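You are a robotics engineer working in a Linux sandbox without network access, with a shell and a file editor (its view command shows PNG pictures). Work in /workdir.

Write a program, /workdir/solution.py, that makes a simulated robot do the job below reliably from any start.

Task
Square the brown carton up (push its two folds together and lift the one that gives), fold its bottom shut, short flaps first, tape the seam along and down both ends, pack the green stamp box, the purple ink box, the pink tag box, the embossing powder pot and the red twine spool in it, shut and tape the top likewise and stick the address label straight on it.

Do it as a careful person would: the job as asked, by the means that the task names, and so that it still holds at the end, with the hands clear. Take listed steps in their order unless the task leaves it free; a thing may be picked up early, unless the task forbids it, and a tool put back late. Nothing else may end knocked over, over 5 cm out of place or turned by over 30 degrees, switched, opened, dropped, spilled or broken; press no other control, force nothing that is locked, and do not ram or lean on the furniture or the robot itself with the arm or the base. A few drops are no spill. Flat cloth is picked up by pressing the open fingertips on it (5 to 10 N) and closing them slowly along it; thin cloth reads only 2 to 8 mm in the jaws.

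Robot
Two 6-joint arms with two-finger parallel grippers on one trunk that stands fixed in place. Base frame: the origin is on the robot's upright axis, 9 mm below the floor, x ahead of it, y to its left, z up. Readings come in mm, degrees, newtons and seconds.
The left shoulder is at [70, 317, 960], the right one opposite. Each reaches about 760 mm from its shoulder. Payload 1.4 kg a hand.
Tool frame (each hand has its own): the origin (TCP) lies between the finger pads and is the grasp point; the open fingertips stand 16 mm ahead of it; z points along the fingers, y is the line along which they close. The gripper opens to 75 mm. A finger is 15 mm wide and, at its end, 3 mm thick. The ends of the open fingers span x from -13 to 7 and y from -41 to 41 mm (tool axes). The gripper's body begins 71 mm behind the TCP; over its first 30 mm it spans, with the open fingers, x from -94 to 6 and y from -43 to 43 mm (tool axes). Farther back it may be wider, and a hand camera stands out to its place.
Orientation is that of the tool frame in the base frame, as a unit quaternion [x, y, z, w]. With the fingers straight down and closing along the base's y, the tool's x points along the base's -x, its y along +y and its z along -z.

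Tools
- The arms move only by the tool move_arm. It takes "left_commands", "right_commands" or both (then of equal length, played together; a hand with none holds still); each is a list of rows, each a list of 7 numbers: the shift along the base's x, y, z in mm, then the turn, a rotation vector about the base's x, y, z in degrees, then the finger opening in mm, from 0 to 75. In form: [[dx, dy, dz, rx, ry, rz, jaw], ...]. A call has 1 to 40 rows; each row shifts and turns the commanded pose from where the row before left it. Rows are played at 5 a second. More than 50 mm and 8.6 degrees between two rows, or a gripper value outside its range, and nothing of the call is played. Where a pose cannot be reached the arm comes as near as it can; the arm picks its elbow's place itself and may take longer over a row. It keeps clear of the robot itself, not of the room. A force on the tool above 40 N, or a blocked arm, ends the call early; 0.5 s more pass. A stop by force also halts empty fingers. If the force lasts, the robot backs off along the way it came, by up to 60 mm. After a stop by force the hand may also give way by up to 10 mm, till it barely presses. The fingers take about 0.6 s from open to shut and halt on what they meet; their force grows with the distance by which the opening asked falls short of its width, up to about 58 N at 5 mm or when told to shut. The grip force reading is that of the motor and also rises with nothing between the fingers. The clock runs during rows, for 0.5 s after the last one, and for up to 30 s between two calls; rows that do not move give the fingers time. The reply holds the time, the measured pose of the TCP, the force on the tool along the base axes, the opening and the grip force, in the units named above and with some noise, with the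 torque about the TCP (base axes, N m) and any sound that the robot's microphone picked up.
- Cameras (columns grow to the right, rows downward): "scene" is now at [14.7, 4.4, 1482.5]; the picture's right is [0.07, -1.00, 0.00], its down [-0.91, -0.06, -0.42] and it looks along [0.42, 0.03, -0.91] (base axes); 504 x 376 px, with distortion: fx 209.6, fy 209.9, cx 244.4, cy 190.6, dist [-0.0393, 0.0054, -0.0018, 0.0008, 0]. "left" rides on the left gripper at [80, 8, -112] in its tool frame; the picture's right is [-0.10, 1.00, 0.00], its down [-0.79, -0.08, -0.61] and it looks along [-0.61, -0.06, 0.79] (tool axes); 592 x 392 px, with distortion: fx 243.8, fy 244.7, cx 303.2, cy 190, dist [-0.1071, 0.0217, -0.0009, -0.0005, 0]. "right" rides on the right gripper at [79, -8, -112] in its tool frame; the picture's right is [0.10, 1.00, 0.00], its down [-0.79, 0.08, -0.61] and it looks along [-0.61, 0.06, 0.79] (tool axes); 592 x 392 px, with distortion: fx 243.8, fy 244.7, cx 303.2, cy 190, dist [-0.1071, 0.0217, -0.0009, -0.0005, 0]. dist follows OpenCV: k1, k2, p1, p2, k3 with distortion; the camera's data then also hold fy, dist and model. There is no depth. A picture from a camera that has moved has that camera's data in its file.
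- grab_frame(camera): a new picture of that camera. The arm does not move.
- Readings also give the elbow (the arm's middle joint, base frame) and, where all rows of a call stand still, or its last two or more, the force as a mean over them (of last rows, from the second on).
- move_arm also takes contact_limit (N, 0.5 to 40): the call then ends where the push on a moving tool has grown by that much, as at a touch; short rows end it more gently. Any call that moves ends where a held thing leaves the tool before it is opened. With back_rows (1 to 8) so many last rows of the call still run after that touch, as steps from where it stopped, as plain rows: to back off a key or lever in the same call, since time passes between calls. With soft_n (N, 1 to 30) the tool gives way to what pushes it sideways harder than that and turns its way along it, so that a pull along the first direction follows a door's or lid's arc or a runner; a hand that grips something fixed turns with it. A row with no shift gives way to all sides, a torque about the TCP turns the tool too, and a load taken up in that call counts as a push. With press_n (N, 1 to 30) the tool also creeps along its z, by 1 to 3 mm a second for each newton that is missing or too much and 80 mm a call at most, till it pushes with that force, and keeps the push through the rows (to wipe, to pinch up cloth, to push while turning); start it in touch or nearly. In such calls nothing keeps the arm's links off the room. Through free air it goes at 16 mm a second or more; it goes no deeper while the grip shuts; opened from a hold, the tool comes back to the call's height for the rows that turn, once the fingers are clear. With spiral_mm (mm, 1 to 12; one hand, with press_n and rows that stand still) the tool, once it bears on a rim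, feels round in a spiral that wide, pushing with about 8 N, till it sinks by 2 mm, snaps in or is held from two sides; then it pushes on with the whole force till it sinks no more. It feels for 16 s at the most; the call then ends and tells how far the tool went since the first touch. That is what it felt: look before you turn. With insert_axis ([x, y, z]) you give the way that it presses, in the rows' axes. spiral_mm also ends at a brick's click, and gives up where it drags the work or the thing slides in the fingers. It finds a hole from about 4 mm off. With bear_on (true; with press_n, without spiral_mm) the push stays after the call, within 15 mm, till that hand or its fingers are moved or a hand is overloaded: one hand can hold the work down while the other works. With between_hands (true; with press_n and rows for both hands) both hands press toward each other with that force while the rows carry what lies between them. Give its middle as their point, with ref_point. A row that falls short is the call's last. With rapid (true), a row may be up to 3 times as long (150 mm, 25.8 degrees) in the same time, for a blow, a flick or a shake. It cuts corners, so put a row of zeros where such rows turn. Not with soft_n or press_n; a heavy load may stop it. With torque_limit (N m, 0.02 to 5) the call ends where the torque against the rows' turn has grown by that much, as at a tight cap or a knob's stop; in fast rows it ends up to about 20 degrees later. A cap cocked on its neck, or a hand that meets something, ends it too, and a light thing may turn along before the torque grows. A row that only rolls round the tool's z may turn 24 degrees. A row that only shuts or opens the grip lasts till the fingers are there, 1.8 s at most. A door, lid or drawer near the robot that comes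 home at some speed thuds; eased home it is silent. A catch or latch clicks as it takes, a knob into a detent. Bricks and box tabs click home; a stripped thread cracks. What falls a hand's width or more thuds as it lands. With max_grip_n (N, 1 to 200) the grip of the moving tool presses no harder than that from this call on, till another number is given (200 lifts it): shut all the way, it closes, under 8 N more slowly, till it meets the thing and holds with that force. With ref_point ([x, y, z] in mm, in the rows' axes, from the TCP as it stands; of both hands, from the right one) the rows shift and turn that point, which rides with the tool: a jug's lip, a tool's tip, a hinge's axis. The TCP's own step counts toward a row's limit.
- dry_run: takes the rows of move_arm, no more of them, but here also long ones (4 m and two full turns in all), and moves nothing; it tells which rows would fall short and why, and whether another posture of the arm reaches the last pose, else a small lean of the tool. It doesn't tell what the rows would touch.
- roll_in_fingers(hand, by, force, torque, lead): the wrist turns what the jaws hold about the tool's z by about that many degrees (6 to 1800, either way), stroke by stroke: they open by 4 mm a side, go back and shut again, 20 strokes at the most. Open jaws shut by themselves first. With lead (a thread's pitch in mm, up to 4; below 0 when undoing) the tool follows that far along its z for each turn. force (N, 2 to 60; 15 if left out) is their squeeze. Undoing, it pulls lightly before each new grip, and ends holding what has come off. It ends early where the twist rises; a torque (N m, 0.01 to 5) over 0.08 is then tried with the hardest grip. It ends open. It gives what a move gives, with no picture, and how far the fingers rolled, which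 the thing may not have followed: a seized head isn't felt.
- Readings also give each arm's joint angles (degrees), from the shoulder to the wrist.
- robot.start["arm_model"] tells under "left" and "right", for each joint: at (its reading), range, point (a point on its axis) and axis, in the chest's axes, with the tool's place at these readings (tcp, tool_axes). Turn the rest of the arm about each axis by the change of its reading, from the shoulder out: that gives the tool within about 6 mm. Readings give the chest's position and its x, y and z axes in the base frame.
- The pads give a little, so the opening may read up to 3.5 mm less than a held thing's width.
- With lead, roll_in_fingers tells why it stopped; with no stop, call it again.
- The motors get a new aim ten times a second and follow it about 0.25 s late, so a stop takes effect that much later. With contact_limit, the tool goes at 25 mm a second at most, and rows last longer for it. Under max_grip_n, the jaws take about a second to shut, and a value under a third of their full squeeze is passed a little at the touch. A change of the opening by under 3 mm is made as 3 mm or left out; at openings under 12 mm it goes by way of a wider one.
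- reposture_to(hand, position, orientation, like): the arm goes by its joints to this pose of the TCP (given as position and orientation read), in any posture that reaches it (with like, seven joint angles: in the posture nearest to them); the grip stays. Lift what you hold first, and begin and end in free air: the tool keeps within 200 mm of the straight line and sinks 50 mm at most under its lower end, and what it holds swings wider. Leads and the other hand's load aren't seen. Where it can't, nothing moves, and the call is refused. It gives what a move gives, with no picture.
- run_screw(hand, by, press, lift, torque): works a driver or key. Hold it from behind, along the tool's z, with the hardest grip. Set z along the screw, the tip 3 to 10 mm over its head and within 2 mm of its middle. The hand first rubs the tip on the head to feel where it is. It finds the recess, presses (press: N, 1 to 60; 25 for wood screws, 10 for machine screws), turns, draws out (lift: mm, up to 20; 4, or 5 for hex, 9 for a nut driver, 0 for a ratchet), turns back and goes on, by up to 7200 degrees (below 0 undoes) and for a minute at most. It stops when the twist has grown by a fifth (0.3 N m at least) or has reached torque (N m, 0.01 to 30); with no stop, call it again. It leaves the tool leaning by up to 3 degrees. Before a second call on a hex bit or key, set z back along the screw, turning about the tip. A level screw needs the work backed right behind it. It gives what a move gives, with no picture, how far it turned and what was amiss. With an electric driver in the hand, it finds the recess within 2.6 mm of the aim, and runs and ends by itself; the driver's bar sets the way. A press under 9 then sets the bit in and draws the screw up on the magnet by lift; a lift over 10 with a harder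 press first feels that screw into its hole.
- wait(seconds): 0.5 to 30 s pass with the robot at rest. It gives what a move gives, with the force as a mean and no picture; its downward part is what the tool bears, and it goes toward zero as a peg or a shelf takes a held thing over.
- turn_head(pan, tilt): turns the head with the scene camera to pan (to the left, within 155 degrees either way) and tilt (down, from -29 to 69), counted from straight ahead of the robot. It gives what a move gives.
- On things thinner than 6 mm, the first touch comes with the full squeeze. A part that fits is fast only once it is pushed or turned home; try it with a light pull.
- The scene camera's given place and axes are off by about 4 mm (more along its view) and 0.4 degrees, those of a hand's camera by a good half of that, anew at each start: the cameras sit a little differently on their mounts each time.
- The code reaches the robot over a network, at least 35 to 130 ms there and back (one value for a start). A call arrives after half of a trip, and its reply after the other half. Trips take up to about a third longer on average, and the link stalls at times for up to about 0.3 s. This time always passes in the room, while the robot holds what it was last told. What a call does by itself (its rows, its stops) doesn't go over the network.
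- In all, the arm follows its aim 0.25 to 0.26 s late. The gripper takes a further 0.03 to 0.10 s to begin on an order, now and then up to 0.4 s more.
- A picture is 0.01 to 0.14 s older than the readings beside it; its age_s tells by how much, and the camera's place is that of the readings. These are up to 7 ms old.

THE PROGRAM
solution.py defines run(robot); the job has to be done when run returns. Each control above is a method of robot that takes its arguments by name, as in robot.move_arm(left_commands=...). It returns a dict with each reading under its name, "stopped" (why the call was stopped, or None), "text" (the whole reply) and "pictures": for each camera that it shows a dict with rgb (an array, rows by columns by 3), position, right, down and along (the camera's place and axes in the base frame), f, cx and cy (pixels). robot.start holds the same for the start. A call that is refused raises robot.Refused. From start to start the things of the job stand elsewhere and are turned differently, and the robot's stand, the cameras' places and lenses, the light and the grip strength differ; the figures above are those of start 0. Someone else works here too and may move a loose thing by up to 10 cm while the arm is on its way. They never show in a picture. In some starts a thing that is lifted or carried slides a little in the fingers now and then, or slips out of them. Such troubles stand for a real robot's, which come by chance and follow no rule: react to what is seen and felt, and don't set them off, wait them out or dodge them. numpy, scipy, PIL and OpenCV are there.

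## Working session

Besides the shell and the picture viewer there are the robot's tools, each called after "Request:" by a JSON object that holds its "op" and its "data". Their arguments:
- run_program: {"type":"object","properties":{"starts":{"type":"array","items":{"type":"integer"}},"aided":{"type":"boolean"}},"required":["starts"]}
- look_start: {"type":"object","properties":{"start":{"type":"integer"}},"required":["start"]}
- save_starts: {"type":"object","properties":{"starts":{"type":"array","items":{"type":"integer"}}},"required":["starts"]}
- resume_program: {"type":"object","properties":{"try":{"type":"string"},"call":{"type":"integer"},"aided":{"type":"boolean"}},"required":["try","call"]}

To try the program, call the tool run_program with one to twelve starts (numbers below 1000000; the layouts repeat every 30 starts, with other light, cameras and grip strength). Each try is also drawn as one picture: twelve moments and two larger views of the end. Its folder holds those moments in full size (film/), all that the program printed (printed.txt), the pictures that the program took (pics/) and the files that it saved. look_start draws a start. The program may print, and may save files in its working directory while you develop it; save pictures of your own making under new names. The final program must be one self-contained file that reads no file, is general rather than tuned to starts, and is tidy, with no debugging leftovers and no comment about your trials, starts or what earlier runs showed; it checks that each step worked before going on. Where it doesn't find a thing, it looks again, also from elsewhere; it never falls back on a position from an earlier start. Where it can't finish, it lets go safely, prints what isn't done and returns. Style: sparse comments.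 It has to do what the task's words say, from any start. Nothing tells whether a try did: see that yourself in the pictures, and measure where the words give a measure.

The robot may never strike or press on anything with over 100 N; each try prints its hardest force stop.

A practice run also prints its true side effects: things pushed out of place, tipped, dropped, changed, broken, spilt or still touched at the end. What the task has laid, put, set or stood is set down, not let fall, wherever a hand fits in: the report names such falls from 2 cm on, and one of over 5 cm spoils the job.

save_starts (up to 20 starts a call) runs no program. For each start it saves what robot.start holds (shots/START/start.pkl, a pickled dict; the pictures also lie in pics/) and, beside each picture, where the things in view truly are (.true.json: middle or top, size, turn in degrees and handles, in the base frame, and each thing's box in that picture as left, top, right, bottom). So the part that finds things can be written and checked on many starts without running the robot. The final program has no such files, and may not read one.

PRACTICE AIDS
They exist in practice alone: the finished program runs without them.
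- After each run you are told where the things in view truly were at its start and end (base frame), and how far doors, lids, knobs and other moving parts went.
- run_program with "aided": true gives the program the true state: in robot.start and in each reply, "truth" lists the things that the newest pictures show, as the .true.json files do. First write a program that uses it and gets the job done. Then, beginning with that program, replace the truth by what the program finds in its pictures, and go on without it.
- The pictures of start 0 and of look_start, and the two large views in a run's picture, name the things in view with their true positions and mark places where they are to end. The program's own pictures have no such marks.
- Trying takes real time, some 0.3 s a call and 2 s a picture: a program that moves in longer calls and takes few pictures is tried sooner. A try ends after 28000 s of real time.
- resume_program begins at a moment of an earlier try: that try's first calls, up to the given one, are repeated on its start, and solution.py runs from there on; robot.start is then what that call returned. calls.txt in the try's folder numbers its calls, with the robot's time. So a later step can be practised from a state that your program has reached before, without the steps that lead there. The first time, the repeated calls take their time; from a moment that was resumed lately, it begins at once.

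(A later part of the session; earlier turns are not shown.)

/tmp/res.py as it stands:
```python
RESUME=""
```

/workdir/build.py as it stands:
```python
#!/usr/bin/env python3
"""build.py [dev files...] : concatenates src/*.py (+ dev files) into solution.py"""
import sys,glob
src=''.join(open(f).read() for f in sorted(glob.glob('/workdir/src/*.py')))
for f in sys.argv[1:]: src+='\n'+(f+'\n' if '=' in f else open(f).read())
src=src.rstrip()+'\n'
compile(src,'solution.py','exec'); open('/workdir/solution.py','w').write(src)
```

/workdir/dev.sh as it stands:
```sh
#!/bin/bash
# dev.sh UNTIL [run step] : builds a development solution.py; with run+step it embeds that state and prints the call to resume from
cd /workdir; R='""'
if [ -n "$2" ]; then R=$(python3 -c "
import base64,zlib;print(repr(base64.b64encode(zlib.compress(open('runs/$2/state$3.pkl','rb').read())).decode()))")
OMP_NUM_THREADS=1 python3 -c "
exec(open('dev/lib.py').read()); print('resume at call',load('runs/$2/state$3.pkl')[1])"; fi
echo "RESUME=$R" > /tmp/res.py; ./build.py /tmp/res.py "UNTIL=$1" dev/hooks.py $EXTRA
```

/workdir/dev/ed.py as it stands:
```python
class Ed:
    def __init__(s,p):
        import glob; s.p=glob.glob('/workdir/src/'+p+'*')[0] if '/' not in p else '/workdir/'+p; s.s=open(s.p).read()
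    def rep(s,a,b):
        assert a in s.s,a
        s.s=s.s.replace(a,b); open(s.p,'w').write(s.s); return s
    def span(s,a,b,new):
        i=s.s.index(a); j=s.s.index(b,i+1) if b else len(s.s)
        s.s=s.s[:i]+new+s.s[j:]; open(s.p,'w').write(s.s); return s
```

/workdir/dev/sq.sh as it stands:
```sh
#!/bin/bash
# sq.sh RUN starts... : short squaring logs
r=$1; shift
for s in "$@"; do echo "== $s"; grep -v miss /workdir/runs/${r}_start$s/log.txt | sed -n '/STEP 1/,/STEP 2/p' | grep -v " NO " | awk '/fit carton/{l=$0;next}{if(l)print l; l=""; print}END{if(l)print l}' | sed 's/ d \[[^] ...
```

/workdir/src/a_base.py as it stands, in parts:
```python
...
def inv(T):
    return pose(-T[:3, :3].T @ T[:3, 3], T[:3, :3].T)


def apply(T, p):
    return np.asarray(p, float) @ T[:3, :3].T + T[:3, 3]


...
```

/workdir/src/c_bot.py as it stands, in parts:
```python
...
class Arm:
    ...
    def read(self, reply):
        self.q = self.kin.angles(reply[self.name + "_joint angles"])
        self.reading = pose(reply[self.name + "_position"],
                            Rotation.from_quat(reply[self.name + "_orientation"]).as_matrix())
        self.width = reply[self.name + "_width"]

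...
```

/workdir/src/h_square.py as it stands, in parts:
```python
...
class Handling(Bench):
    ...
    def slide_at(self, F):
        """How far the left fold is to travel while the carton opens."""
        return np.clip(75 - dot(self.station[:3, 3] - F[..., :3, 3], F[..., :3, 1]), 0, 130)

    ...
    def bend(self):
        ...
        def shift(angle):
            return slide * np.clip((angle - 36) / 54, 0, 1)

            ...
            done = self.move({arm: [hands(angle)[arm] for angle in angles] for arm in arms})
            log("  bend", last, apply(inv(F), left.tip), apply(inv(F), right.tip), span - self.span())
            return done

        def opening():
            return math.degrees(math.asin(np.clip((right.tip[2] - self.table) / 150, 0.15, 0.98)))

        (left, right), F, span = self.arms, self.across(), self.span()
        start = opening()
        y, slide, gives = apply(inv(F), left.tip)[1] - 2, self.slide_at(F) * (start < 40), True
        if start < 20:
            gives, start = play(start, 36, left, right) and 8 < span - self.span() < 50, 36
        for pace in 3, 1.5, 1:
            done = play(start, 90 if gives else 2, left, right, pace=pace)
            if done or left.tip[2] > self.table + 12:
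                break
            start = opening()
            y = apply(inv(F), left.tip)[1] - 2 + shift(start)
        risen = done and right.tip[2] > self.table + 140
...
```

Request:
{"op": "run_program", "data": {"starts": [169,165,174,173,144], "aided": true}}

```text
start 169: the program ran to its end; ended at 217 s after 133 calls; force stops 0; side effects: none; picture: runs/098_start169/film.png
truly, at the start (base frame, mm): brown carton middle [368.0, 172.0, 741.0], turned -106.0 degrees; green stamp box middle [423.0, 560.0, 761.0], turned -3.0 degrees; brown carton inside top [325.0, 184.0, 818.0], turned -106.0 degrees; purple ink box middle [418.0, 472.0, 759.0], turned -3.0 degrees; pink tag box middle [414.0, 382.0, 757.0], turned -3.0 degrees; embossing powder pot middle [502.0, 514.0, 765.0], turned -3.0 degrees; red twine spool middle [498.0, 419.0, 766.0], turned -3.0 degrees; address label middle [396.0, -319.0, 815.0], turned -107.0 degrees; brown carton back bottom flap middle [242.0, 52.0, 750.0], turned to 0.0 degrees (shut 90.0, open 0.0); brown carton back wall middle [328.0, 28.0, 750.0], turned to 178.0 degrees (shut 90.0, open 0.0); brown carton back top flap middle [413.0, 4.0, 750.0], turned to 0.0 degrees (shut 90.0, open 0.0); brown carton front bottom flap middle [283.0, 196.0, 741.0], turned to 0.0 degrees (shut 90.0, open 0.0); brown carton left bottom flap middle [295.0, 224.0, 748.0], turned to 0.0 degrees (shut 90.0, open 0.0); brown carton left wall middle [376.0, 201.0, 748.0], turned to 2.0 degrees (shut 90.0, open 0.0); order goods board middle [454.0, 466.0, 745.0], turned -3.0 degrees; red tape gun middle [431.0, -143.0, 769.0], turned 2.0 degrees
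truly, at the end (base frame, mm): brown carton middle [360.0, 213.0, 741.0], turned -90.0 degrees; green stamp box middle [423.0, 560.0, 761.0], turned -3.0 degrees; purple ink box middle [418.0, 472.0, 759.0], turned -3.0 degrees; pink tag box middle [414.0, 382.0, 757.0], turned -3.0 degrees; embossing powder pot middle [502.0, 514.0, 765.0], turned -3.0 degrees; red twine spool middle [498.0, 419.0, 766.0], turned -3.0 degrees; address label middle [396.0, -319.0, 815.0], turned -107.0 degrees; brown carton back wall middle [360.0, 209.0, 895.0], turned to 91.8 degrees (shut 90.0, open 0.0); brown carton back top flap middle [449.0, 209.0, 895.0], turned to 0.0 degrees (shut 90.0, open 0.0); brown carton right wall middle [360.0, 104.0, 818.0], turned to 88.2 degrees (shut 90.0, open 0.0); brown carton back bottom flap middle [271.0, 209.0, 895.0], turned to 0.1 degrees (shut 90.0, open 0.0); brown carton left wall middle [360.0, 318.0, 818.0], turned to 88.2 degrees (shut 90.0, open 0.0); brown carton right top flap middle [445.0, 105.0, 818.0], turned to 1.3 degrees (shut 90.0, open 0.0); brown carton right bottom flap middle [275.0, 104.0, 818.0], turned to -0.0 degrees (shut 90.0, open 0.0); brown carton left bottom flap middle [275.0, 318.0, 818.0], turned to 0.0 degrees (shut 90.0, open 0.0); brown carton left top flap middle [445.0, 318.0, 818.0], turned to 0.2 degrees (shut 90.0, open 0.0)
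truly, parts that move: brown carton back bottom flap turns from 90 (shut) to 0 (open) degrees: 0 at the start, 0 to 0.1 on the way, 0.1 at the end; brown carton back wall turns from 90 (shut) to 0 (open) degrees: 178 at the start, 45 to 178 on the way, 91.8 at the end; brown carton back top flap turns from 90 (shut) to 0 (open) degrees: 0 at the start, 0 to 0 on the way, 0 at the end; brown carton front bottom flap turns from 90 (shut) to 0 (open) degrees: 0 at the start, 0 to 1.2 on the way, 1.1 at the end; brown carton left bottom flap turns from 90 (shut) to 0 (open) degrees: 0 at the start, 0 to 0 on the way, 0 at the end; brown carton left wall turns from 90 (shut) to 0 (open) degrees: 2 at the start, 2 to 135 on the way, 88.2 at the end; brown carton left top flap turns from 90 (shut) to 0 (open) degrees: 0 at the start, 0 to 0.2 on the way, 0.2 at the end; brown carton front top flap turns from 90 (shut) to 0 (open) degrees: 0 at the start, 0 to 0.6 on the way, 0.6 at the end
reached 2 133 216.2

start 165: the program ran to its end; ended at 206 s after 126 calls; force stops 0; side effects: none; picture: runs/098_start165/film.png
truly, at the start (base frame, mm): brown carton middle [489.0, 58.0, 739.0], turned -95.0 degrees; green stamp box middle [514.0, 416.0, 758.0], turned -1.0 degrees; brown carton inside top [444.0, 62.0, 816.0], turned -95.0 degrees; purple ink box middle [512.0, 328.0, 756.0], turned -1.0 degrees; pink tag box middle [511.0, 238.0, 754.0], turned -1.0 degrees; embossing powder pot middle [595.0, 373.0, 762.0], turned -1.0 degrees; red twine spool middle [594.0, 278.0, 763.0], turned -1.0 degrees; address label middle [493.0, -458.0, 812.0], turned -85.0 degrees; brown carton back bottom flap middle [386.0, -83.0, 748.0], turned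 to 0.0 degrees (shut 90.0, open 0.0); brown carton back wall middle [474.0, -92.0, 748.0], turned to 178.0 degrees (shut 90.0, open 0.0); brown carton front bottom flap middle [400.0, 66.0, 739.0], turned to 0.0 degrees (shut 90.0, open 0.0); brown carton left bottom flap middle [407.0, 96.0, 745.0], turned to 0.0 degrees (shut 90.0, open 0.0); brown carton back top flap middle [563.0, -100.0, 748.0], turned to 0.0 degrees (shut 90.0, open 0.0); brown carton left wall middle [492.0, 88.0, 745.0], turned to 2.0 degrees (shut 90.0, open 0.0); red tape gun middle [500.0, -259.0, 766.0], turned -10.0 degrees; brown carton front top flap middle [577.0, 49.0, 739.0], turned to 0.0 degrees (shut 90.0, open 0.0)
truly, at the end (base frame, mm): brown carton middle [427.0, 52.0, 739.0], turned -103.0 degrees; green stamp box middle [514.0, 416.0, 758.0], turned -1.0 degrees; purple ink box middle [512.0, 328.0, 756.0], turned -1.0 degrees; pink tag box middle [511.0, 238.0, 754.0], turned -1.0 degrees; embossing powder pot middle [595.0, 373.0, 762.0], turned -1.0 degrees; red twine spool middle [594.0, 278.0, 763.0], turned -1.0 degrees; address label middle [493.0, -458.0, 812.0], turned -85.0 degrees; brown carton back wall middle [425.0, 44.0, 892.0], turned to 93.3 degrees (shut 90.0, open 0.0); brown carton right wall middle [402.0, -56.0, 816.0], turned to 86.7 degrees (shut 90.0, open 0.0); brown carton back bottom flap middle [339.0, 65.0, 892.0], turned to 0.2 degrees (shut 90.0, open 0.0); brown carton back top flap middle [512.0, 24.0, 892.0], turned to 0.1 degrees (shut 90.0, open 0.0); brown carton left wall middle [451.0, 152.0, 816.0], turned to 86.7 degrees (shut 90.0, open 0.0); brown carton right bottom flap middle [319.0, -36.0, 815.0], turned to -0.1 degrees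 (shut 90.0, open 0.0); brown carton right top flap middle [484.0, -75.0, 816.0], turned to 0.9 degrees (shut 90.0, open 0.0); brown carton left bottom flap middle [368.0, 172.0, 816.0], turned to 0.1 degrees (shut 90.0, open 0.0); brown carton left top flap middle [533.0, 133.0, 816.0], turned to -0.5 degrees (shut 90.0, open 0.0)
truly, parts that move: brown carton back bottom flap turns from 90 (shut) to 0 (open) degrees: 0 at the start, 0 to 0.2 on the way, 0.2 at the end; brown carton back wall turns from 90 (shut) to 0 (open) degrees: 178 at the start, 45 to 178 on the way, 93.3 at the end; brown carton front bottom flap turns from 90 (shut) to 0 (open) degrees: 0 at the start, 0 to 1.2 on the way, 1.2 at the end; brown carton left bottom flap turns from 90 (shut) to 0 (open) degrees: 0 at the start, 0 to 0.1 on the way, 0.1 at the end; brown carton back top flap turns from 90 (shut) to 0 (open) degrees: 0 at the start, -0.2 to 0.1 on the way, 0.1 at the end; brown carton left wall turns from 90 (shut) to 0 (open) degrees: 2 at the start, 2 to 135 on the way, 86.7 at the end; brown carton front top flap turns from 90 (shut) to 0 (open) degrees: 0 at the start, 0 to 1.2 on the way, 1.2 at the end; brown carton left top flap turns from 90 (shut) to 0 (open) degrees: 0 at the start, -0.5 to 0 on the way, -0.5 at the end
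reached 2 126 206.1

start 174: the program ran to its end; ended at 223 s after 134 calls; force stops 0; side effects: none; picture: runs/098_start174/film.png
truly, at the start (base frame, mm): green stamp box middle [395.0, 324.0, 762.0], turned 125.0 degrees; brown carton inside top [488.0, 153.0, 819.0], turned -82.0 degrees; purple ink box middle [467.0, 375.0, 760.0], turned 125.0 degrees; pink tag box middle [540.0, 428.0, 758.0], turned 125.0 degrees; embossing powder pot middle [382.0, 415.0, 766.0], turned 125.0 degrees; red twine spool middle [459.0, 471.0, 767.0], turned 125.0 degrees; address label middle [668.0, -333.0, 816.0], turned -83.0 degrees; brown carton back bottom flap middle [464.0, -2.0, 751.0], turned to 0.0 degrees (shut 90.0, open 0.0); brown carton right bottom flap middle [472.0, -31.0, 745.0], turned to -0.0 degrees (shut 90.0, open 0.0); brown carton front bottom flap middle [444.0, 147.0, 742.0], turned to 0.0 degrees (shut 90.0, open 0.0); brown carton left bottom flap middle [443.0, 177.0, 749.0], turned to 0.0 degrees (shut 90.0, open 0.0); brown carton back wall middle [552.0, 10.0, 751.0], turned to 178.0 degrees (shut 90.0, open 0.0); brown carton left wall middle [528.0, 189.0, 749.0], turned to 2.0 degrees (shut 90.0, open 0.0); order goods board middle [449.0, 407.0, 746.0], turned 125.0 degrees; red tape gun middle [606.0, -149.0, 770.0], turned 4.0 degrees; brown carton back top flap middle [640.0, 23.0, 751.0], turned to 0.0 degrees (shut 90.0, open 0.0)
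truly, at the end (base frame, mm): brown carton middle [461.0, 53.0, 742.0], turned -80.0 degrees; green stamp box middle [395.0, 325.0, 762.0], turned 125.0 degrees; purple ink box middle [467.0, 376.0, 760.0], turned 125.0 degrees; pink tag box middle [540.0, 428.0, 758.0], turned 125.0 degrees; embossing powder pot middle [382.0, 416.0, 766.0], turned 125.0 degrees; red twine spool middle [460.0, 471.0, 767.0], turned 125.0 degrees; address label middle [668.0, -333.0, 816.0], turned -83.0 degrees; brown carton back bottom flap middle [375.0, 31.0, 896.0], turned to 0.0 degrees (shut 90.0, open 0.0); brown carton back wall middle [462.0, 46.0, 896.0], turned to 93.0 degrees (shut 90.0, open 0.0); brown carton left bottom flap middle [360.0, 141.0, 819.0], turned to 0.1 degrees (shut 90.0, open 0.0)
truly, parts that move: brown carton back bottom flap turns from 90 (shut) to 0 (open) degrees: 0 at the start, 0 to 0 on the way, 0 at the end; brown carton right bottom flap turns from 90 (shut) to 0 (open) degrees: -0 at the start, -0 to -0 on the way, 0 at the end; brown carton front bottom flap turns from 90 (shut) to 0 (open) degrees: 0 at the start, 0 to 0.6 on the way, 0.6 at the end; brown carton left bottom flap turns from 90 (shut) to 0 (open) degrees: 0 at the start, 0 to 0.1 on the way, 0.1 at the end; brown carton back wall turns from 90 (shut) to 0 (open) degrees: 178 at the start, 45 to 178 on the way, 93 at the end; brown carton left wall turns from 90 (shut) to 0 (open) degrees: 2 at the start, 2 to 135 on the way, 87 at the end; brown carton back top flap turns from 90 (shut) to 0 (open) degrees: 0 at the start, -0.1 to 0 on the way, -0.1 at the end; brown carton left top flap turns from 90 (shut) to 0 (open) degrees: 0 at the start, 0 to 1.5 on the way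, 1.3 at the end
reached 2 134 223.2

start 173: the program ran to its end; ended at 206 s after 129 calls; force stops 0; side effects: none; picture: runs/098_start173/film.png
truly, at the start (base frame, mm): brown carton middle [413.0, 216.0, 743.0], turned -67.0 degrees; green stamp box middle [441.0, 412.0, 762.0], turned -172.0 degrees; brown carton inside top [373.0, 198.0, 820.0], turned -67.0 degrees; purple ink box middle [429.0, 499.0, 760.0], turned -172.0 degrees; pink tag box middle [417.0, 589.0, 758.0], turned -172.0 degrees; embossing powder pot middle [354.0, 443.0, 766.0], turned -172.0 degrees; red twine spool middle [341.0, 537.0, 767.0], turned -172.0 degrees; address label middle [570.0, -276.0, 817.0], turned -61.0 degrees; brown carton back bottom flap middle [391.0, 43.0, 752.0], turned to 0.0 degrees (shut 90.0, open 0.0); order goods board middle [393.0, 499.0, 746.0], turned -172.0 degrees; brown carton front bottom flap middle [332.0, 181.0, 743.0], turned to 0.0 degrees (shut 90.0, open 0.0); brown carton left bottom flap middle [324.0, 210.0, 750.0], turned to 0.0 degrees (shut 90.0, open 0.0); brown carton back wall middle [473.0, 78.0, 752.0], turned to 178.0 degrees (shut 90.0, open 0.0); brown carton left wall middle [402.0, 243.0, 750.0], turned to 2.0 degrees (shut 90.0, open 0.0); red tape gun middle [481.0, -89.0, 770.0], turned 5.0 degrees; brown carton left top flap middle [480.0, 277.0, 750.0], turned to 0.0 degrees (shut 90.0, open 0.0)
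truly, at the end (base frame, mm): brown carton middle [413.0, 177.0, 743.0], turned -114.0 degrees; green stamp box middle [442.0, 415.0, 762.0], turned -172.0 degrees; purple ink box middle [430.0, 502.0, 760.0], turned -172.0 degrees; pink tag box middle [418.0, 592.0, 758.0], turned -172.0 degrees; embossing powder pot middle [355.0, 446.0, 766.0], turned -172.0 degrees; red twine spool middle [342.0, 540.0, 767.0], turned -172.0 degrees; address label middle [570.0, -276.0, 817.0], turned -61.0 degrees; brown carton back wall middle [410.0, 171.0, 897.0], turned to 92.8 degrees (shut 90.0, open 0.0); brown carton right wall middle [368.0, 76.0, 820.0], turned to 87.2 degrees (shut 90.0, open 0.0); brown carton back top flap middle [492.0, 134.0, 897.0], turned to 0.0 degrees (shut 90.0, open 0.0); brown carton back bottom flap middle [329.0, 207.0, 897.0], turned to 0.1 degrees (shut 90.0, open 0.0); brown carton left wall middle [456.0, 271.0, 820.0], turned to 87.2 degrees (shut 90.0, open 0.0); brown carton right top flap middle [446.0, 42.0, 820.0], turned to 0.6 degrees (shut 90.0, open 0.0); brown carton right bottom flap middle [291.0, 111.0, 820.0], turned to -0.1 degrees (shut 90.0, open 0.0); brown carton left bottom flap middle [378.0, 306.0, 820.0], turned to 0.7 degrees (shut 90.0, open 0.0); brown carton left top flap middle [533.0, 237.0, 820.0], turned to -0.0 degrees (shut 90.0, open 0.0)
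truly, parts that move: brown carton back bottom flap turns from 90 (shut) to 0 (open) degrees: 0 at the start, 0 to 0.1 on the way, 0.1 at the end; brown carton front bottom flap turns from 90 (shut) to 0 (open) degrees: 0 at the start, 0 to 1 on the way, 1 at the end; brown carton left bottom flap turns from 90 (shut) to 0 (open) degrees: 0 at the start, 0 to 0.8 on the way, 0.7 at the end; brown carton back wall turns from 90 (shut) to 0 (open) degrees: 178 at the start, 45 to 178 on the way, 92.8 at the end; brown carton left wall turns from 90 (shut) to 0 (open) degrees: 2 at the start, 2 to 135 on the way, 87.2 at the end; brown carton left top flap turns from 90 (shut) to 0 (open) degrees: 0 at the start, 0 to 0 on the way, -0 at the end; brown carton front top flap turns from 90 (shut) to 0 (open) degrees: 0 at the start, 0 to 0.9 on the way, 0.9 at the end; brown carton back top flap turns from 90 (shut) to 0 (open) degrees: 0 at the start, -0.1 to 0 on the way, 0 at the end
reached 2 129 205.8

start 144: the program ran to its end; ended at 231 s after 138 calls; force stops 0; side effects: none; picture: runs/098_start144/film.png
truly, at the start (base frame, mm): green stamp box middle [395.0, 324.0, 763.0], turned 126.0 degrees; brown carton inside top [487.0, 153.0, 820.0], turned -82.0 degrees; purple ink box middle [467.0, 375.0, 761.0], turned 126.0 degrees; pink tag box middle [540.0, 428.0, 759.0], turned 126.0 degrees; embossing powder pot middle [382.0, 416.0, 767.0], turned 126.0 degrees; red twine spool middle [459.0, 471.0, 768.0], turned 126.0 degrees; address label middle [668.0, -333.0, 817.0], turned -83.0 degrees; brown carton back bottom flap middle [464.0, -2.0, 753.0], turned to 0.0 degrees (shut 90.0, open 0.0); brown carton right bottom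 flap middle [472.0, -31.0, 746.0], turned to -0.0 degrees (shut 90.0, open 0.0); brown carton front bottom flap middle [444.0, 147.0, 744.0], turned to 0.0 degrees (shut 90.0, open 0.0); brown carton left bottom flap middle [443.0, 177.0, 750.0], turned to 0.0 degrees (shut 90.0, open 0.0); brown carton back wall middle [552.0, 11.0, 753.0], turned to 178.0 degrees (shut 90.0, open 0.0); brown carton left wall middle [527.0, 189.0, 750.0], turned to 2.0 degrees (shut 90.0, open 0.0); order goods board middle [449.0, 407.0, 747.0], turned 126.0 degrees; brown carton back top flap middle [640.0, 23.0, 753.0], turned to 0.0 degrees (shut 90.0, open 0.0); red tape gun middle [606.0, -149.0, 771.0], turned 4.0 degrees
truly, at the end (base frame, mm): brown carton middle [444.0, 62.0, 744.0], turned -86.0 degrees; green stamp box middle [395.0, 325.0, 763.0], turned 125.0 degrees; purple ink box middle [467.0, 376.0, 761.0], turned 125.0 degrees; pink tag box middle [540.0, 428.0, 759.0], turned 125.0 degrees; embossing powder pot middle [382.0, 416.0, 767.0], turned 125.0 degrees; red twine spool middle [459.0, 471.0, 768.0], turned 125.0 degrees; address label middle [668.0, -333.0, 817.0], turned -83.0 degrees; brown carton back wall middle [445.0, 55.0, 897.0], turned to 92.6 degrees (shut 90.0, open 0.0); brown carton right wall middle [451.0, -48.0, 820.0], turned to 87.4 degrees (shut 90.0, open 0.0); brown carton back bottom flap middle [356.0, 50.0, 897.0], turned to 0.0 degrees (shut 90.0, open 0.0); brown carton back top flap middle [533.0, 61.0, 897.0], turned to 0.0 degrees (shut 90.0, open 0.0); brown carton right bottom flap middle [366.0, -54.0, 820.0], turned to 0.0 degrees (shut 90.0, open 0.0); brown carton right top flap middle [536.0, -42.0, 820.0], turned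 to 1.2 degrees (shut 90.0, open 0.0); brown carton left wall middle [437.0, 165.0, 821.0], turned to 87.4 degrees (shut 90.0, open 0.0); brown carton left bottom flap middle [353.0, 160.0, 821.0], turned to 0.0 degrees (shut 90.0, open 0.0); brown carton left top flap middle [522.0, 170.0, 820.0], turned to 1.3 degrees (shut 90.0, open 0.0)
truly, parts that move: brown carton back bottom flap turns from 90 (shut) to 0 (open) degrees: 0 at the start, 0 to 0 on the way, 0 at the end; brown carton right bottom flap turns from 90 (shut) to 0 (open) degrees: -0 at the start, -0 to -0 on the way, 0 at the end; brown carton front bottom flap turns from 90 (shut) to 0 (open) degrees: 0 at the start, 0 to 0.4 on the way, 0.4 at the end; brown carton left bottom flap turns from 90 (shut) to 0 (open) degrees: 0 at the start, 0 to 0 on the way, 0 at the end; brown carton back wall turns from 90 (shut) to 0 (open) degrees: 178 at the start, 45 to 178 on the way, 92.6 at the end; brown carton left wall turns from 90 (shut) to 0 (open) degrees: 2 at the start, 2 to 135 on the way, 87.4 at the end; brown carton back top flap turns from 90 (shut) to 0 (open) degrees: 0 at the start, 0 to 0 on the way, 0 at the end; brown carton left top flap turns from 90 (shut) to 0 (open) degrees: 0 at the start, 0 to 3.1 on the way, 1.3 at the end
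reached 2 138 231.0
```

```bash
cd /workdir && dev/sq.sh 098 169 165 174 173 144; python3 - <<'E'
exec(open('/workdir/dev/ed.py').read())
e=Ed('h_')
e.rep('''        start = opening()
        y, slide, gives = apply(inv(F), left.tip)[1] - 2, self.slide_at(F) * (start < 40), True
''','''        start, slide, gives = opening(), self.slide_at(F), True
        y = apply(inv(F), left.tip)[1] - 2 + shift(start)
''')
E
cat src/i_tape.py
```

```text
== 169
FIT 0.71 [377.9 110.5 739.2 -94 ]  LW=2|down -1.27 7.96|down -0.97 -0.73|touch -0.97 -0.73 8.77 3.50 15.40|squeezed 21.71 9.57 3.10 15.00|CUT at 90|bend 36 [1.5 181.4 0.7] [0.3 -150.2 98.3] 27.83|FIT 0.74 [372.6 22.7 739.8 -87.6 45.2 1.3 0.3 1.9 1.2]  LW=44|down -1.14|touch -1.14 7.44 3.80 30.10|CUT at 103|bend 90 [-0.7 161 1.3] [-0.5 -28.5 146.7] 86.52|FIT 0.74 [366.5 111 740 -87.9 36.8 0.2 0.3 1.4 1.7]  LW=52|down -1.02|touch -1.02 5.52 3.80 30.40|bend 90 [-2.8 149.1 1.3] [1 -37.1 145.9] 76.91|bend 149 [0.7 277.8 217.6] [3.3 73.1 104.2] 78.66|FIT 0.67 [363.4 210.4 740.4 -89.9 1.7 1.6 0 2.8 2.1]  LW=88|
== 165
FIT 0.58 [406.6 0.8 736.7 -92 ]  LW=2|down 0.25 -0.62|touch 0.25 -0.62 9.16 3.50 15.50|squeezed 20.06 9.64 3.10 15.10|CUT at 62|bend 36 [-1.9 184 1.4] [0.2 -152.9 92.2] 24.60|FIT 0.59 [392.5 -49.6 739.4 -95 65.9 0.6 0.8 -0.5 -0.8]  LW=24|down 0.51|touch 0.51 5.52 3.80 30.20|CUT at 90|FIT 0.68 [391.3 -73 736.8 -102.3 56.1 0.5 -0.6 2.1 1.7]  LW=32|down 0.08|touch 0.08 6.49 3.90 30.20|bend 90 [-1 170.5 2.6] [2.8 -22.7 148.3] 93.79|bend 149 [-1 299.1 217.2] [3.3 96.3 104.5] 103.72|FIT 0.67 [421.3 52.1 736.5 -103.1 3.1 0.5 -0 0.6 1.5]  LW=86|
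== 174
FIT 0.59 [467.3 93.8 743.9 -80.2]  LW=2|down 0.86 1.52|touch 0.86 1.52 3.56 3.60 15.60|squeezed 25.60 2.97 3.20 15.20|CUT at 82|bend 36 [-2.1 180 0.7] [0.2 -157.7 85.9] 18.59|FIT 0.66 [471.2 -7.2 742 -77.2 46.9 -1.4 0.9 2.5 5.2]  LW=39 RT=2|down -0.41|touch -0.41 5.02 4.00 30.00|CUT at 130|bend 90 [-0.4 163 2.5] [-2.6 -21.4 150.7] 88.25|FIT 0.46 [460 45.1 742.2 -78.2 10.4 0 -0 0.1 1.4] LW=79|down -0.09|touch -0.09 -5.01 4.00 30.00|bend 90 [2.1 111.8 2.4] [-1.4 -71 149.8] 23.16|FIT 0.40 [456.1 61.5 743.9 -79.9 11.8 -1 -0 3.6 2 ] |
== 173
FIT 0.69 [398.7 151.4 739.8 -103.6]  LW=2|down -0.77 0.46|touch -0.77 0.46 8.38 3.50 15.40|squeezed 20.49 8.96 3.00 15.10|CUT at 62|bend 36 [1.2 182.3 1.1] [0.4 -158.2 90.1] 20.96|FIT 0.64 [383 88.4 741 -104.4 62.8 -0.3 1 1.5 1.8]  LW=26|down -0.85|touch -0.85 5.12 3.80 30.20|CUT at 90|FIT 0.67 [363.6 54.4 738.7 -115.4 55.8 -0.5 -0.4 1.1 1.2]  LW=32|down -0.47|touch -0.47 5.11 3.80 30.50|bend 90 [0.4 167.1 2.6] [4.2 -23.2 148.1] 94.57|bend 149 [-1 298.1 216.8] [0.4 96 105.5] 103.45|FIT 0.74 [415.9 173.1 738.3 -113.7 3 0.1 0 0.2 0.2]  LW=87|
== 144
FIT 0.67 [458.8 89.2 742.3 -82.9]  LW=2|down 0.69 0.59|touch 0.69 0.59 6.01 3.40 15.40|squeezed 21.14 6.69 3.10 15.10|CUT at 82|bend 36 [-0.5 180.1 2.3] [2 -154.8 92.5] 23.82|FIT 0.76 [456 -18.3 742.3 -84.7 47.1 -0.3 0.6 1.9 1.5]  LW=41|down 0.95|touch 0.95 10.26 3.80 30.10|CUT at 130|bend 90 [-0.2 168 3.3] [-1.3 -22.5 148.4] 90.92|FIT 0.59 [444.4 54.8 743.6 -85 8.4 5.4 -0.3 1.1 2.3] LW=81|down 1.00|touch 1.00 -4.55 4.00 30.10|bend 90 [1.5 108 3.7] [-1.2 -74.8 147.4] 22.27|FIT 0.64 [437.2 59 742.4 -85.3 2.5 6.1 0.5 2.7 0.5] LW=87|
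# ---------------------------------------------------------------- taping

ROLL, ROLLER, ROLLER_RADIUS = vec(129, 26, 0), vec(234.5, -32.5, 0), 12
GUN_GRASP = pose((48, 0, -4), rot(Y, -35) @ DOWN)
GUN_GRIPS = [(GUN_GRASP, 21)]
GUN_GRIPS += [(pose(R=rot(X, roll)) @ pose((x, 0, 6), rot(Y, tilt) @ rot(Z, turn) @ DOWN), 35 if roll % 180 else 21)
              for roll, x, tilt, turn in grid((0, 90, 180, 270), (20, 42), (-35, -18, 0, 18, 35), (0, 180))]
GUN_GRIPS += [(pose(ROLL, rot(X, 90) @ rot(Y, tilt) @ rot(Z, turn) @ DOWN) @ pose(-30 * Z), 53)
              for tilt, turn in grid(range(0, 360, 20), (0, 180))]
GUN_CORNERS = tape_gun((0, 0, 0, 0)).corners
END = HALF_LENGTH + BOARD / 2
TAIL = 58


def gun_at(along, up, pitch):
    return tip_at((along, 0, up), rot(Y, pitch) @ rot(X, 90), ROLLER)


def holder_at(arm, across, up):
    return tip_at((-74, across, up), level(arm, -90, 28))


def brace_at(arm, out):
    return tip_at((END + 1 + out, 0, -25), level(arm, -112, 14))


def taped(views, F, seam):
    """Whether a picture is more strongly coloured along the seam than on the bare card beside it."""
    points = apply(F, seam[:, None] + grid([0], (-12, 12, -48, 48), [0]))
    gain = np.array([lookup(view.colours.strength, view.project(points)) for view in views]) @ vec(1, 1, -1, -1) / 2
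    seen = np.array([view.sees(points).all(1) for view in views])
    log("  taped", seen.mean(1), 100 * gain[-1] * seen[-1])
    return np.any(seen & (gain > 0.15), 0).sum() >= max(0.7 * seen.any(0).sum(), 3)


class Taping(Handling):
    gun_home, gun_rests = None, True

    def along(self):
        """The frame on the carton's top whose x runs along the seam, away from the right arm."""
        F = self.carton.frame
        F[2, 3] = self.carton.rim
        return F if abs(wrap(heading(F) - self.right.bearing(F[:3, 3]))) < 90 else turned(F, 180)

    def awkwardness(self, poses, jaw, wanted=6):
        q, margin = self.right.kin.solve(poses)
        room = self.right.room(q, self.obstacles(self.gun) + [self.top], jaw=jaw, bare=True)
        return lack(room, wanted) + 3 * lack(margin, 5)

    def near_home(self, steps):
        """Places for the gun at these steps from its home, and the price of each."""
        places = self.gun_home @ frame(*(steps + (95, 0, 0, 0)).T) @ pose(-95 * X)
        crowding = lack(clearance(carried(places, as_balls(GUN_CORNERS)), self.obstacles(self.gun)), 10)
        return places, norm(steps / (20, 20, 1, 14)) ** 2 + steps.any(1) * crowding

    def choose_home(self):
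        """Where the gun lies, or a little farther off if the handle is too near the robot for the working grasp."""
        self.gun_home = self.gun.frame
        if self.awkwardness(self.gun_home @ GUN_GRASP, 56, 2):
            places, cost = self.near_home(grid(range(0, 100, 4), range(-20, 21, 10), [0], range(-22, 23, 2)))
            self.gun_home = places[(cost + 4 * self.awkwardness(places @ GUN_GRASP, 56, 12)).argmin()]
            log("  shift gun", inv(self.gun.frame) @ self.gun_home)

    def plan_laying(self, grasp, width):
        """The price, the gun's pose and how it then lies: flat, or else on its roll for a new grip."""
        if self.awkwardness(self.gun_home @ grasp, width + 20, 0) < 10:
            return 0, self.gun_home, 0
        ways = [((roll / 7) ** 2, pose(R=rot(X, roll)), 0) for roll in (0, 15, -15, 25, -25, 35, -35, 45, -45)]
        (places, prices), plans = self.near_home(grid((0, 50, 100), (0, -40, 40), [0], range(-90, 91, 15))), []
        for price, tilt, lie in ways + [(90, GUN_RESTS[1] @ pose(R=rot(X, -8)), 1)]:
            poses = places @ shifted(tilt, -(29 + apply(tilt, GUN_CORNERS)[:, 2].min()) * Z)
            cost = price + prices + self.awkwardness(poses @ grasp, width + 20, 9)
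            plans.append((cost.min(), poses[cost.argmin()], lie))
        return min(plans, key=lambda plan: plan[0])

    def choose_grip(self):
        if self.gun_home is None or self.gun_rests and norm((self.gun.frame - self.gun_home)[:2, 3]) > 20:
            self.choose_home()
        body, costs = self.gun.frame @ GUN_RESTS[self.gun.lie], []
        for grasp, width in GUN_GRIPS:
            jaw = min(width + 35, 75)
            cost = self.awkwardness(body @ grasp, jaw, 6 if costs else 2)
            if not costs and not cost:
                return grasp, width
            if cost < 300:
                hand = self.right.kin.balls(self.right.kin.solve(body @ grasp)[0], jaw)
                cost += lack(clearance(hand, self.gun.solids), -5)
                cost += self.plan_laying(grasp, width)[0] + (grasp[0, 3] < 30) * 5
            costs.append(cost if cost < 300 else cost + 1000)
        log("  grip", np.argmin(costs), min(costs))
        if min(costs) > 300:
            raise Failed("the tape gun lies out of reach")
        return GUN_GRIPS[np.argmin(costs)]

    def lift_gun(self):
        def hover():
            self.gun_grip = grasp, width = self.choose_grip()
            right.jaw = min(width + 35, 75)
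            return {right: shifted(gun.frame @ GUN_RESTS[gun.lie] @ grasp, 95 * Z)}

        right, gun = self.right, self.gun
        self.approach(gun, hover, "scene", right, jaw=None)
        (grasp, width), jaw = self.gun_grip, right.jaw
        T, self.gun_rests = gun.frame @ GUN_RESTS[gun.lie] @ grasp, False
        self.go(right, shifted(T, 50 * Z), speed=20)
        self.settle(right, times=1)
        if not (self.go(right, T, speed=10) and -6 < self.grip(right, 0, max_grip_n=200) - width < 4):
            self.grip(right, jaw)
            self.go(right, shifted(T, 95 * Z), speed=16)
            gun.lost = True
            raise Failed("the tape gun cannot be gripped")
        gun.lay(0)
        right.hold(gun, grasp, ROLLER, (vec(105, 10, 0), 4))
        self.go(right, T, shifted(T, 110 * Z), speed=16)
        self.gauge(right, "scene", right)

    def put_gun(self):
        """If it has swung down in the fingers, its nose lands first and the table turns it back."""
        def plan():
            swung = norm(turn_between(right.grasp, grasp)) > 12
            held = pose(right.grasp[:3, 3], grasp[:3, :3]) if swung else right.grasp
            return place @ held, swung * place[:3, :3] @ (8, 0, 40)

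        right, gun, (grasp, width) = self.right, self.gun, self.gun_grip
        _, place, lie = self.plan_laying(grasp, width)
        log("  laying", _, place[:3, 3], to_rotvec(place[:3, :3]), lie)
        T, extra = plan()
        self.reach({right: shifted(T, 90 * Z + extra * (4, 4, 1.2))})
        self.gauge(right, "scene", right)
        T, extra = plan()
        self.go(right, shifted(T, 18 * Z + extra), speed=7 if extra.any() else 18)
        self.go(right, shifted(T, -3 * Z), speed=5)
        gun.values = vec(*place[:2, 3], self.gun_home[2, 3], heading(place))
        right.release()
        gun.lay(lie)
        gun.lost = extra.any() or norm(turn_between(place, self.gun_home)) + norm((place - self.gun_home)[:2, 3]) > 1
        self.gun_rests = not gun.lost
        self.go(right, T)
        self.grip(right, min(width + 30, 75))
        self.go(right, shifted(T, -70 * T[:3, 2] * (abs(T[2, 1]) > 0.3)), speed=12)
        self.go(right, shifted(right.goal, 110 * Z), speed=22)

    def take_gun(self):
        """A gun that has fallen, swung in the fingers or lies too near the robot is first laid right."""
        for _ in range(5):
            if not self.right.thing:
                self.lift_gun()
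            if self.gun_sits():
                return
            self.put_gun()
        raise Failed("the tape gun cannot be held for taping")

    def gun_sits(self):
        grasp = self.right.grasp
        return norm(turn_between(grasp, GUN_GRASP)) < 12 and norm((grasp - GUN_GRASP)[:3, 3]) < 18

    def check_gun(self, *cameras):
        if self.gauge(self.right, *cameras) < 0.25 or not self.gun_sits():
            self.put_gun()
            raise Failed("the tape gun has moved in the fingers")

    def return_gun(self):
        for _ in range(5):
            if self.gun_rests:
                return
            if not self.right.thing:
                self.lift_gun()
            self.put_gun()
        raise Failed("the tape gun cannot be put back")

    def roller(self, F, along, up, pitch, force=NO_FORCE):
        return F @ gun_at(along, up, pitch) @ self.right.grasp, F[:3, :3] @ force

    def tack(self, F, start):
        """Rolls the tape's end onto the seam till it is heard to unwind; gives the roller's track, or None."""
        right = self.right
        for aside in 4, 16, -8:
            track, self.heard = F @ pose(aside * Y), ""
            self.go(right, self.roller(track, start, 36, 42), speed=18)
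            self.settle(right, times=1)
            self.go(right, self.roller(track, start, ROLLER_RADIUS, 42, -4 * Z),
                    *[self.roller(track, u, ROLLER_RADIUS, 42, -11 * Z) for u in (start, start - 32)], speed=5)
            log("  tack", apply(inv(F), right.tip), self.heard)
            if "rip" in self.heard:
                return track
            self.go(right, *[self.roller(track, start - 22, up, 42) for up in (ROLLER_RADIUS, 36)], speed=8)

    def tape_top(self, first):
        """Rolls tape along the seam to its near end; for the first strip the left hand keeps the flaps down."""
        def hover():
            F = self.along()
            if first:
                return {right: self.roller(F @ pose(-80 * Y), 60, 90, 30)[0], left: F @ holder_at(left, -42, 90)}
            return {right: self.roller(F, start, 70, 42)[0], left: F @ shifted(brace_at(left, 40), 30 * Z)}

        (left, right), start = self.arms, END - 16 if first else -50
        self.approach(self.carton, hover, "scene", left)
        self.check_gun("scene", right)
        if not self.faces(*self.stance, (28, 11)):
            raise Failed("the carton has moved")
        F = self.along()
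        if first:
            self.go(left, F @ holder_at(left, -42, 60), (F @ holder_at(left, -42, 25), -3 * Z),
                    (F @ holder_at(left, -30, 3), -8 * Z), speed=9)
            log("  holder", apply(inv(F), left.tip))
        track = self.tack(F, start)
        if track is None:
            for arm, T in hover().items():
                self.go(arm, T, speed=10)
            self.put_gun()
            raise Failed("the tape does not take on the seam")
        if first:
            self.go(left, *[F @ holder_at(left, *stage) for stage in ((-30, 8), (0, 20), (130, 40))], speed=25)
        self.go(right, *[self.roller(track, u, ROLLER_RADIUS, 38, -8 * Z) for u in (start - 45, 8 - END)], speed=8)
        log("  end", apply(inv(F), right.tip))
        self.go(right, *[self.roller(track, 8 - END, up, 38) for up in (ROLLER_RADIUS, 24)],
                self.roller(F, -END - 28, 18, 35), speed=10)
        self.carton.flaps[:] = 89

    def tape_end(self):
        """Rolls the tape down the near wall till it is heard to unwind; then tilts the blade onto it."""
        def press(*stages):
            self.move({right: [self.roller(track, wall, up, pitch, push * X) for up, pitch, push in stages],
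                       left: [(F @ brace_at(left, 0), -push * (F[:3, 0] + 0.35 * Z)) for _, _, push in stages]}, 4, 3)
            log("  wall", stages[-1], apply(inv(F), right.tip), apply(inv(F), left.tip), self.heard)

        (left, right), F, wall = self.arms, self.along(), -END - ROLLER_RADIUS
        self.reach({left: F @ brace_at(left, 30), right: self.roller(F, wall - 16, 10, 33)[0]})
        for aside in -2, -13, 9:
            self.carton.fit(self.look("scene"), 60, 10)
            self.check_gun("scene")
            F = self.along()
            track, self.heard = F @ pose(aside * Y), ""
            self.move({left: [F @ brace_at(left, 4)], right: [self.roller(track, wall - 9, -25, 30)]}, 10)
            self.settle(right, times=1)
            press((-25, 30, 0), (-25, 30, 2), (-25, 30, 7), (-8, 30, 7), (-TAIL, 30, 7))
            if self.heard.count("rip") > 1:
                break
            press((-TAIL, 30, 0))
            self.move({left: [F @ brace_at(left, 15)],
                       right: [self.roller(track, wall - 12, up, 30) for up in (-TAIL, -15)]}, 10)
        else:
            self.go(right, self.roller(track, wall - 9, -TAIL, 32), speed=10)
        press((-TAIL, 32, 5), (-TAIL, 56, 5), (-TAIL, 56, 0))
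        self.move({left: [F @ brace_at(left, 30), F @ shifted(brace_at(left, 40), vec(0, 90, 70))],
                   right: [self.roller(F, wall - 25, 5 - TAIL, 50), self.roller(F, wall - 15, 50, 45)]}, 18)

    def tape(self):
        """Two strips overlap on the seam; each ends down one wall, so the carton is turned round between them."""
        (left, right), carton = self.arms, self.carton
        poses = [(right, gun_at(*at) @ GUN_GRASP)
                 for at in ((92, 36, 42), (-140, 10, 33), (-136, -TAIL, 30), (-125, -TAIL, 56))]
        poses += [(left, T) for T in (holder_at(left, -42, 3), brace_at(left, 5))]
        place = self.best_place(poses, right.bearing(self.station[:3, 3]) - 9)
        for first in True, False:
            yaw = carton.values[3]
            self.stance = yaw + wrap(heading(place) - yaw, 180) - 180 * (not first), place[:3, 3]
            self.face(*self.stance, (14, 5))
            self.insist(self.tape_strip, first)
            self.insist(self.return_gun)

    def tape_strip(self, first):
        right = self.right
        if not self.faces(*self.stance, (28, 11)):
            self.return_gun()
            self.face(*self.stance, (14, 5))
        self.take_gun()
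        self.tape_top(first)
        self.tape_end()
        self.reach({right: shifted(self.gun_home @ right.grasp, 90 * Z)})
        self.find(self.carton, "scene", self.left, loose=(1, 3))
        F, views = self.along(), self.look("scene")
        top, wall = grid(range(-95, 80 if first else 96, 10), [0], [2]), grid([-END], [0], range(-45, -10, 5))
        if not taped(views, F, wall):
            self.reach({right: self.roller(F, 30 - END, 130, 25)[0]})
            views += self.look(right)
        if not (taped(views, F, top) and taped(views, F, wall)):
            raise Failed("the tape does not stick")

    def turn_over(self):
        self.insist(self.lay_down)
        self.insist(self.set_upright)

    def lay_down(self):
        self.face_robot()
        if not self.roll((-42, 130), HALF_WIDTH + BOARD / 2, HALF_HEIGHT + FLAP, lying=True, bottom_shut=True):
            raise Failed("the carton does not tip onto its side")

    def set_upright(self):
        if not self.roll((-35, 83), HALF_HEIGHT + 4, HALF_WIDTH + BOARD / 2, lying=False, bottom_shut=True):
            raise Failed("the carton does not tip onto its bottom")
```

```bash
cd /workdir && ./dev.sh 9
```

```text
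(no output)
```

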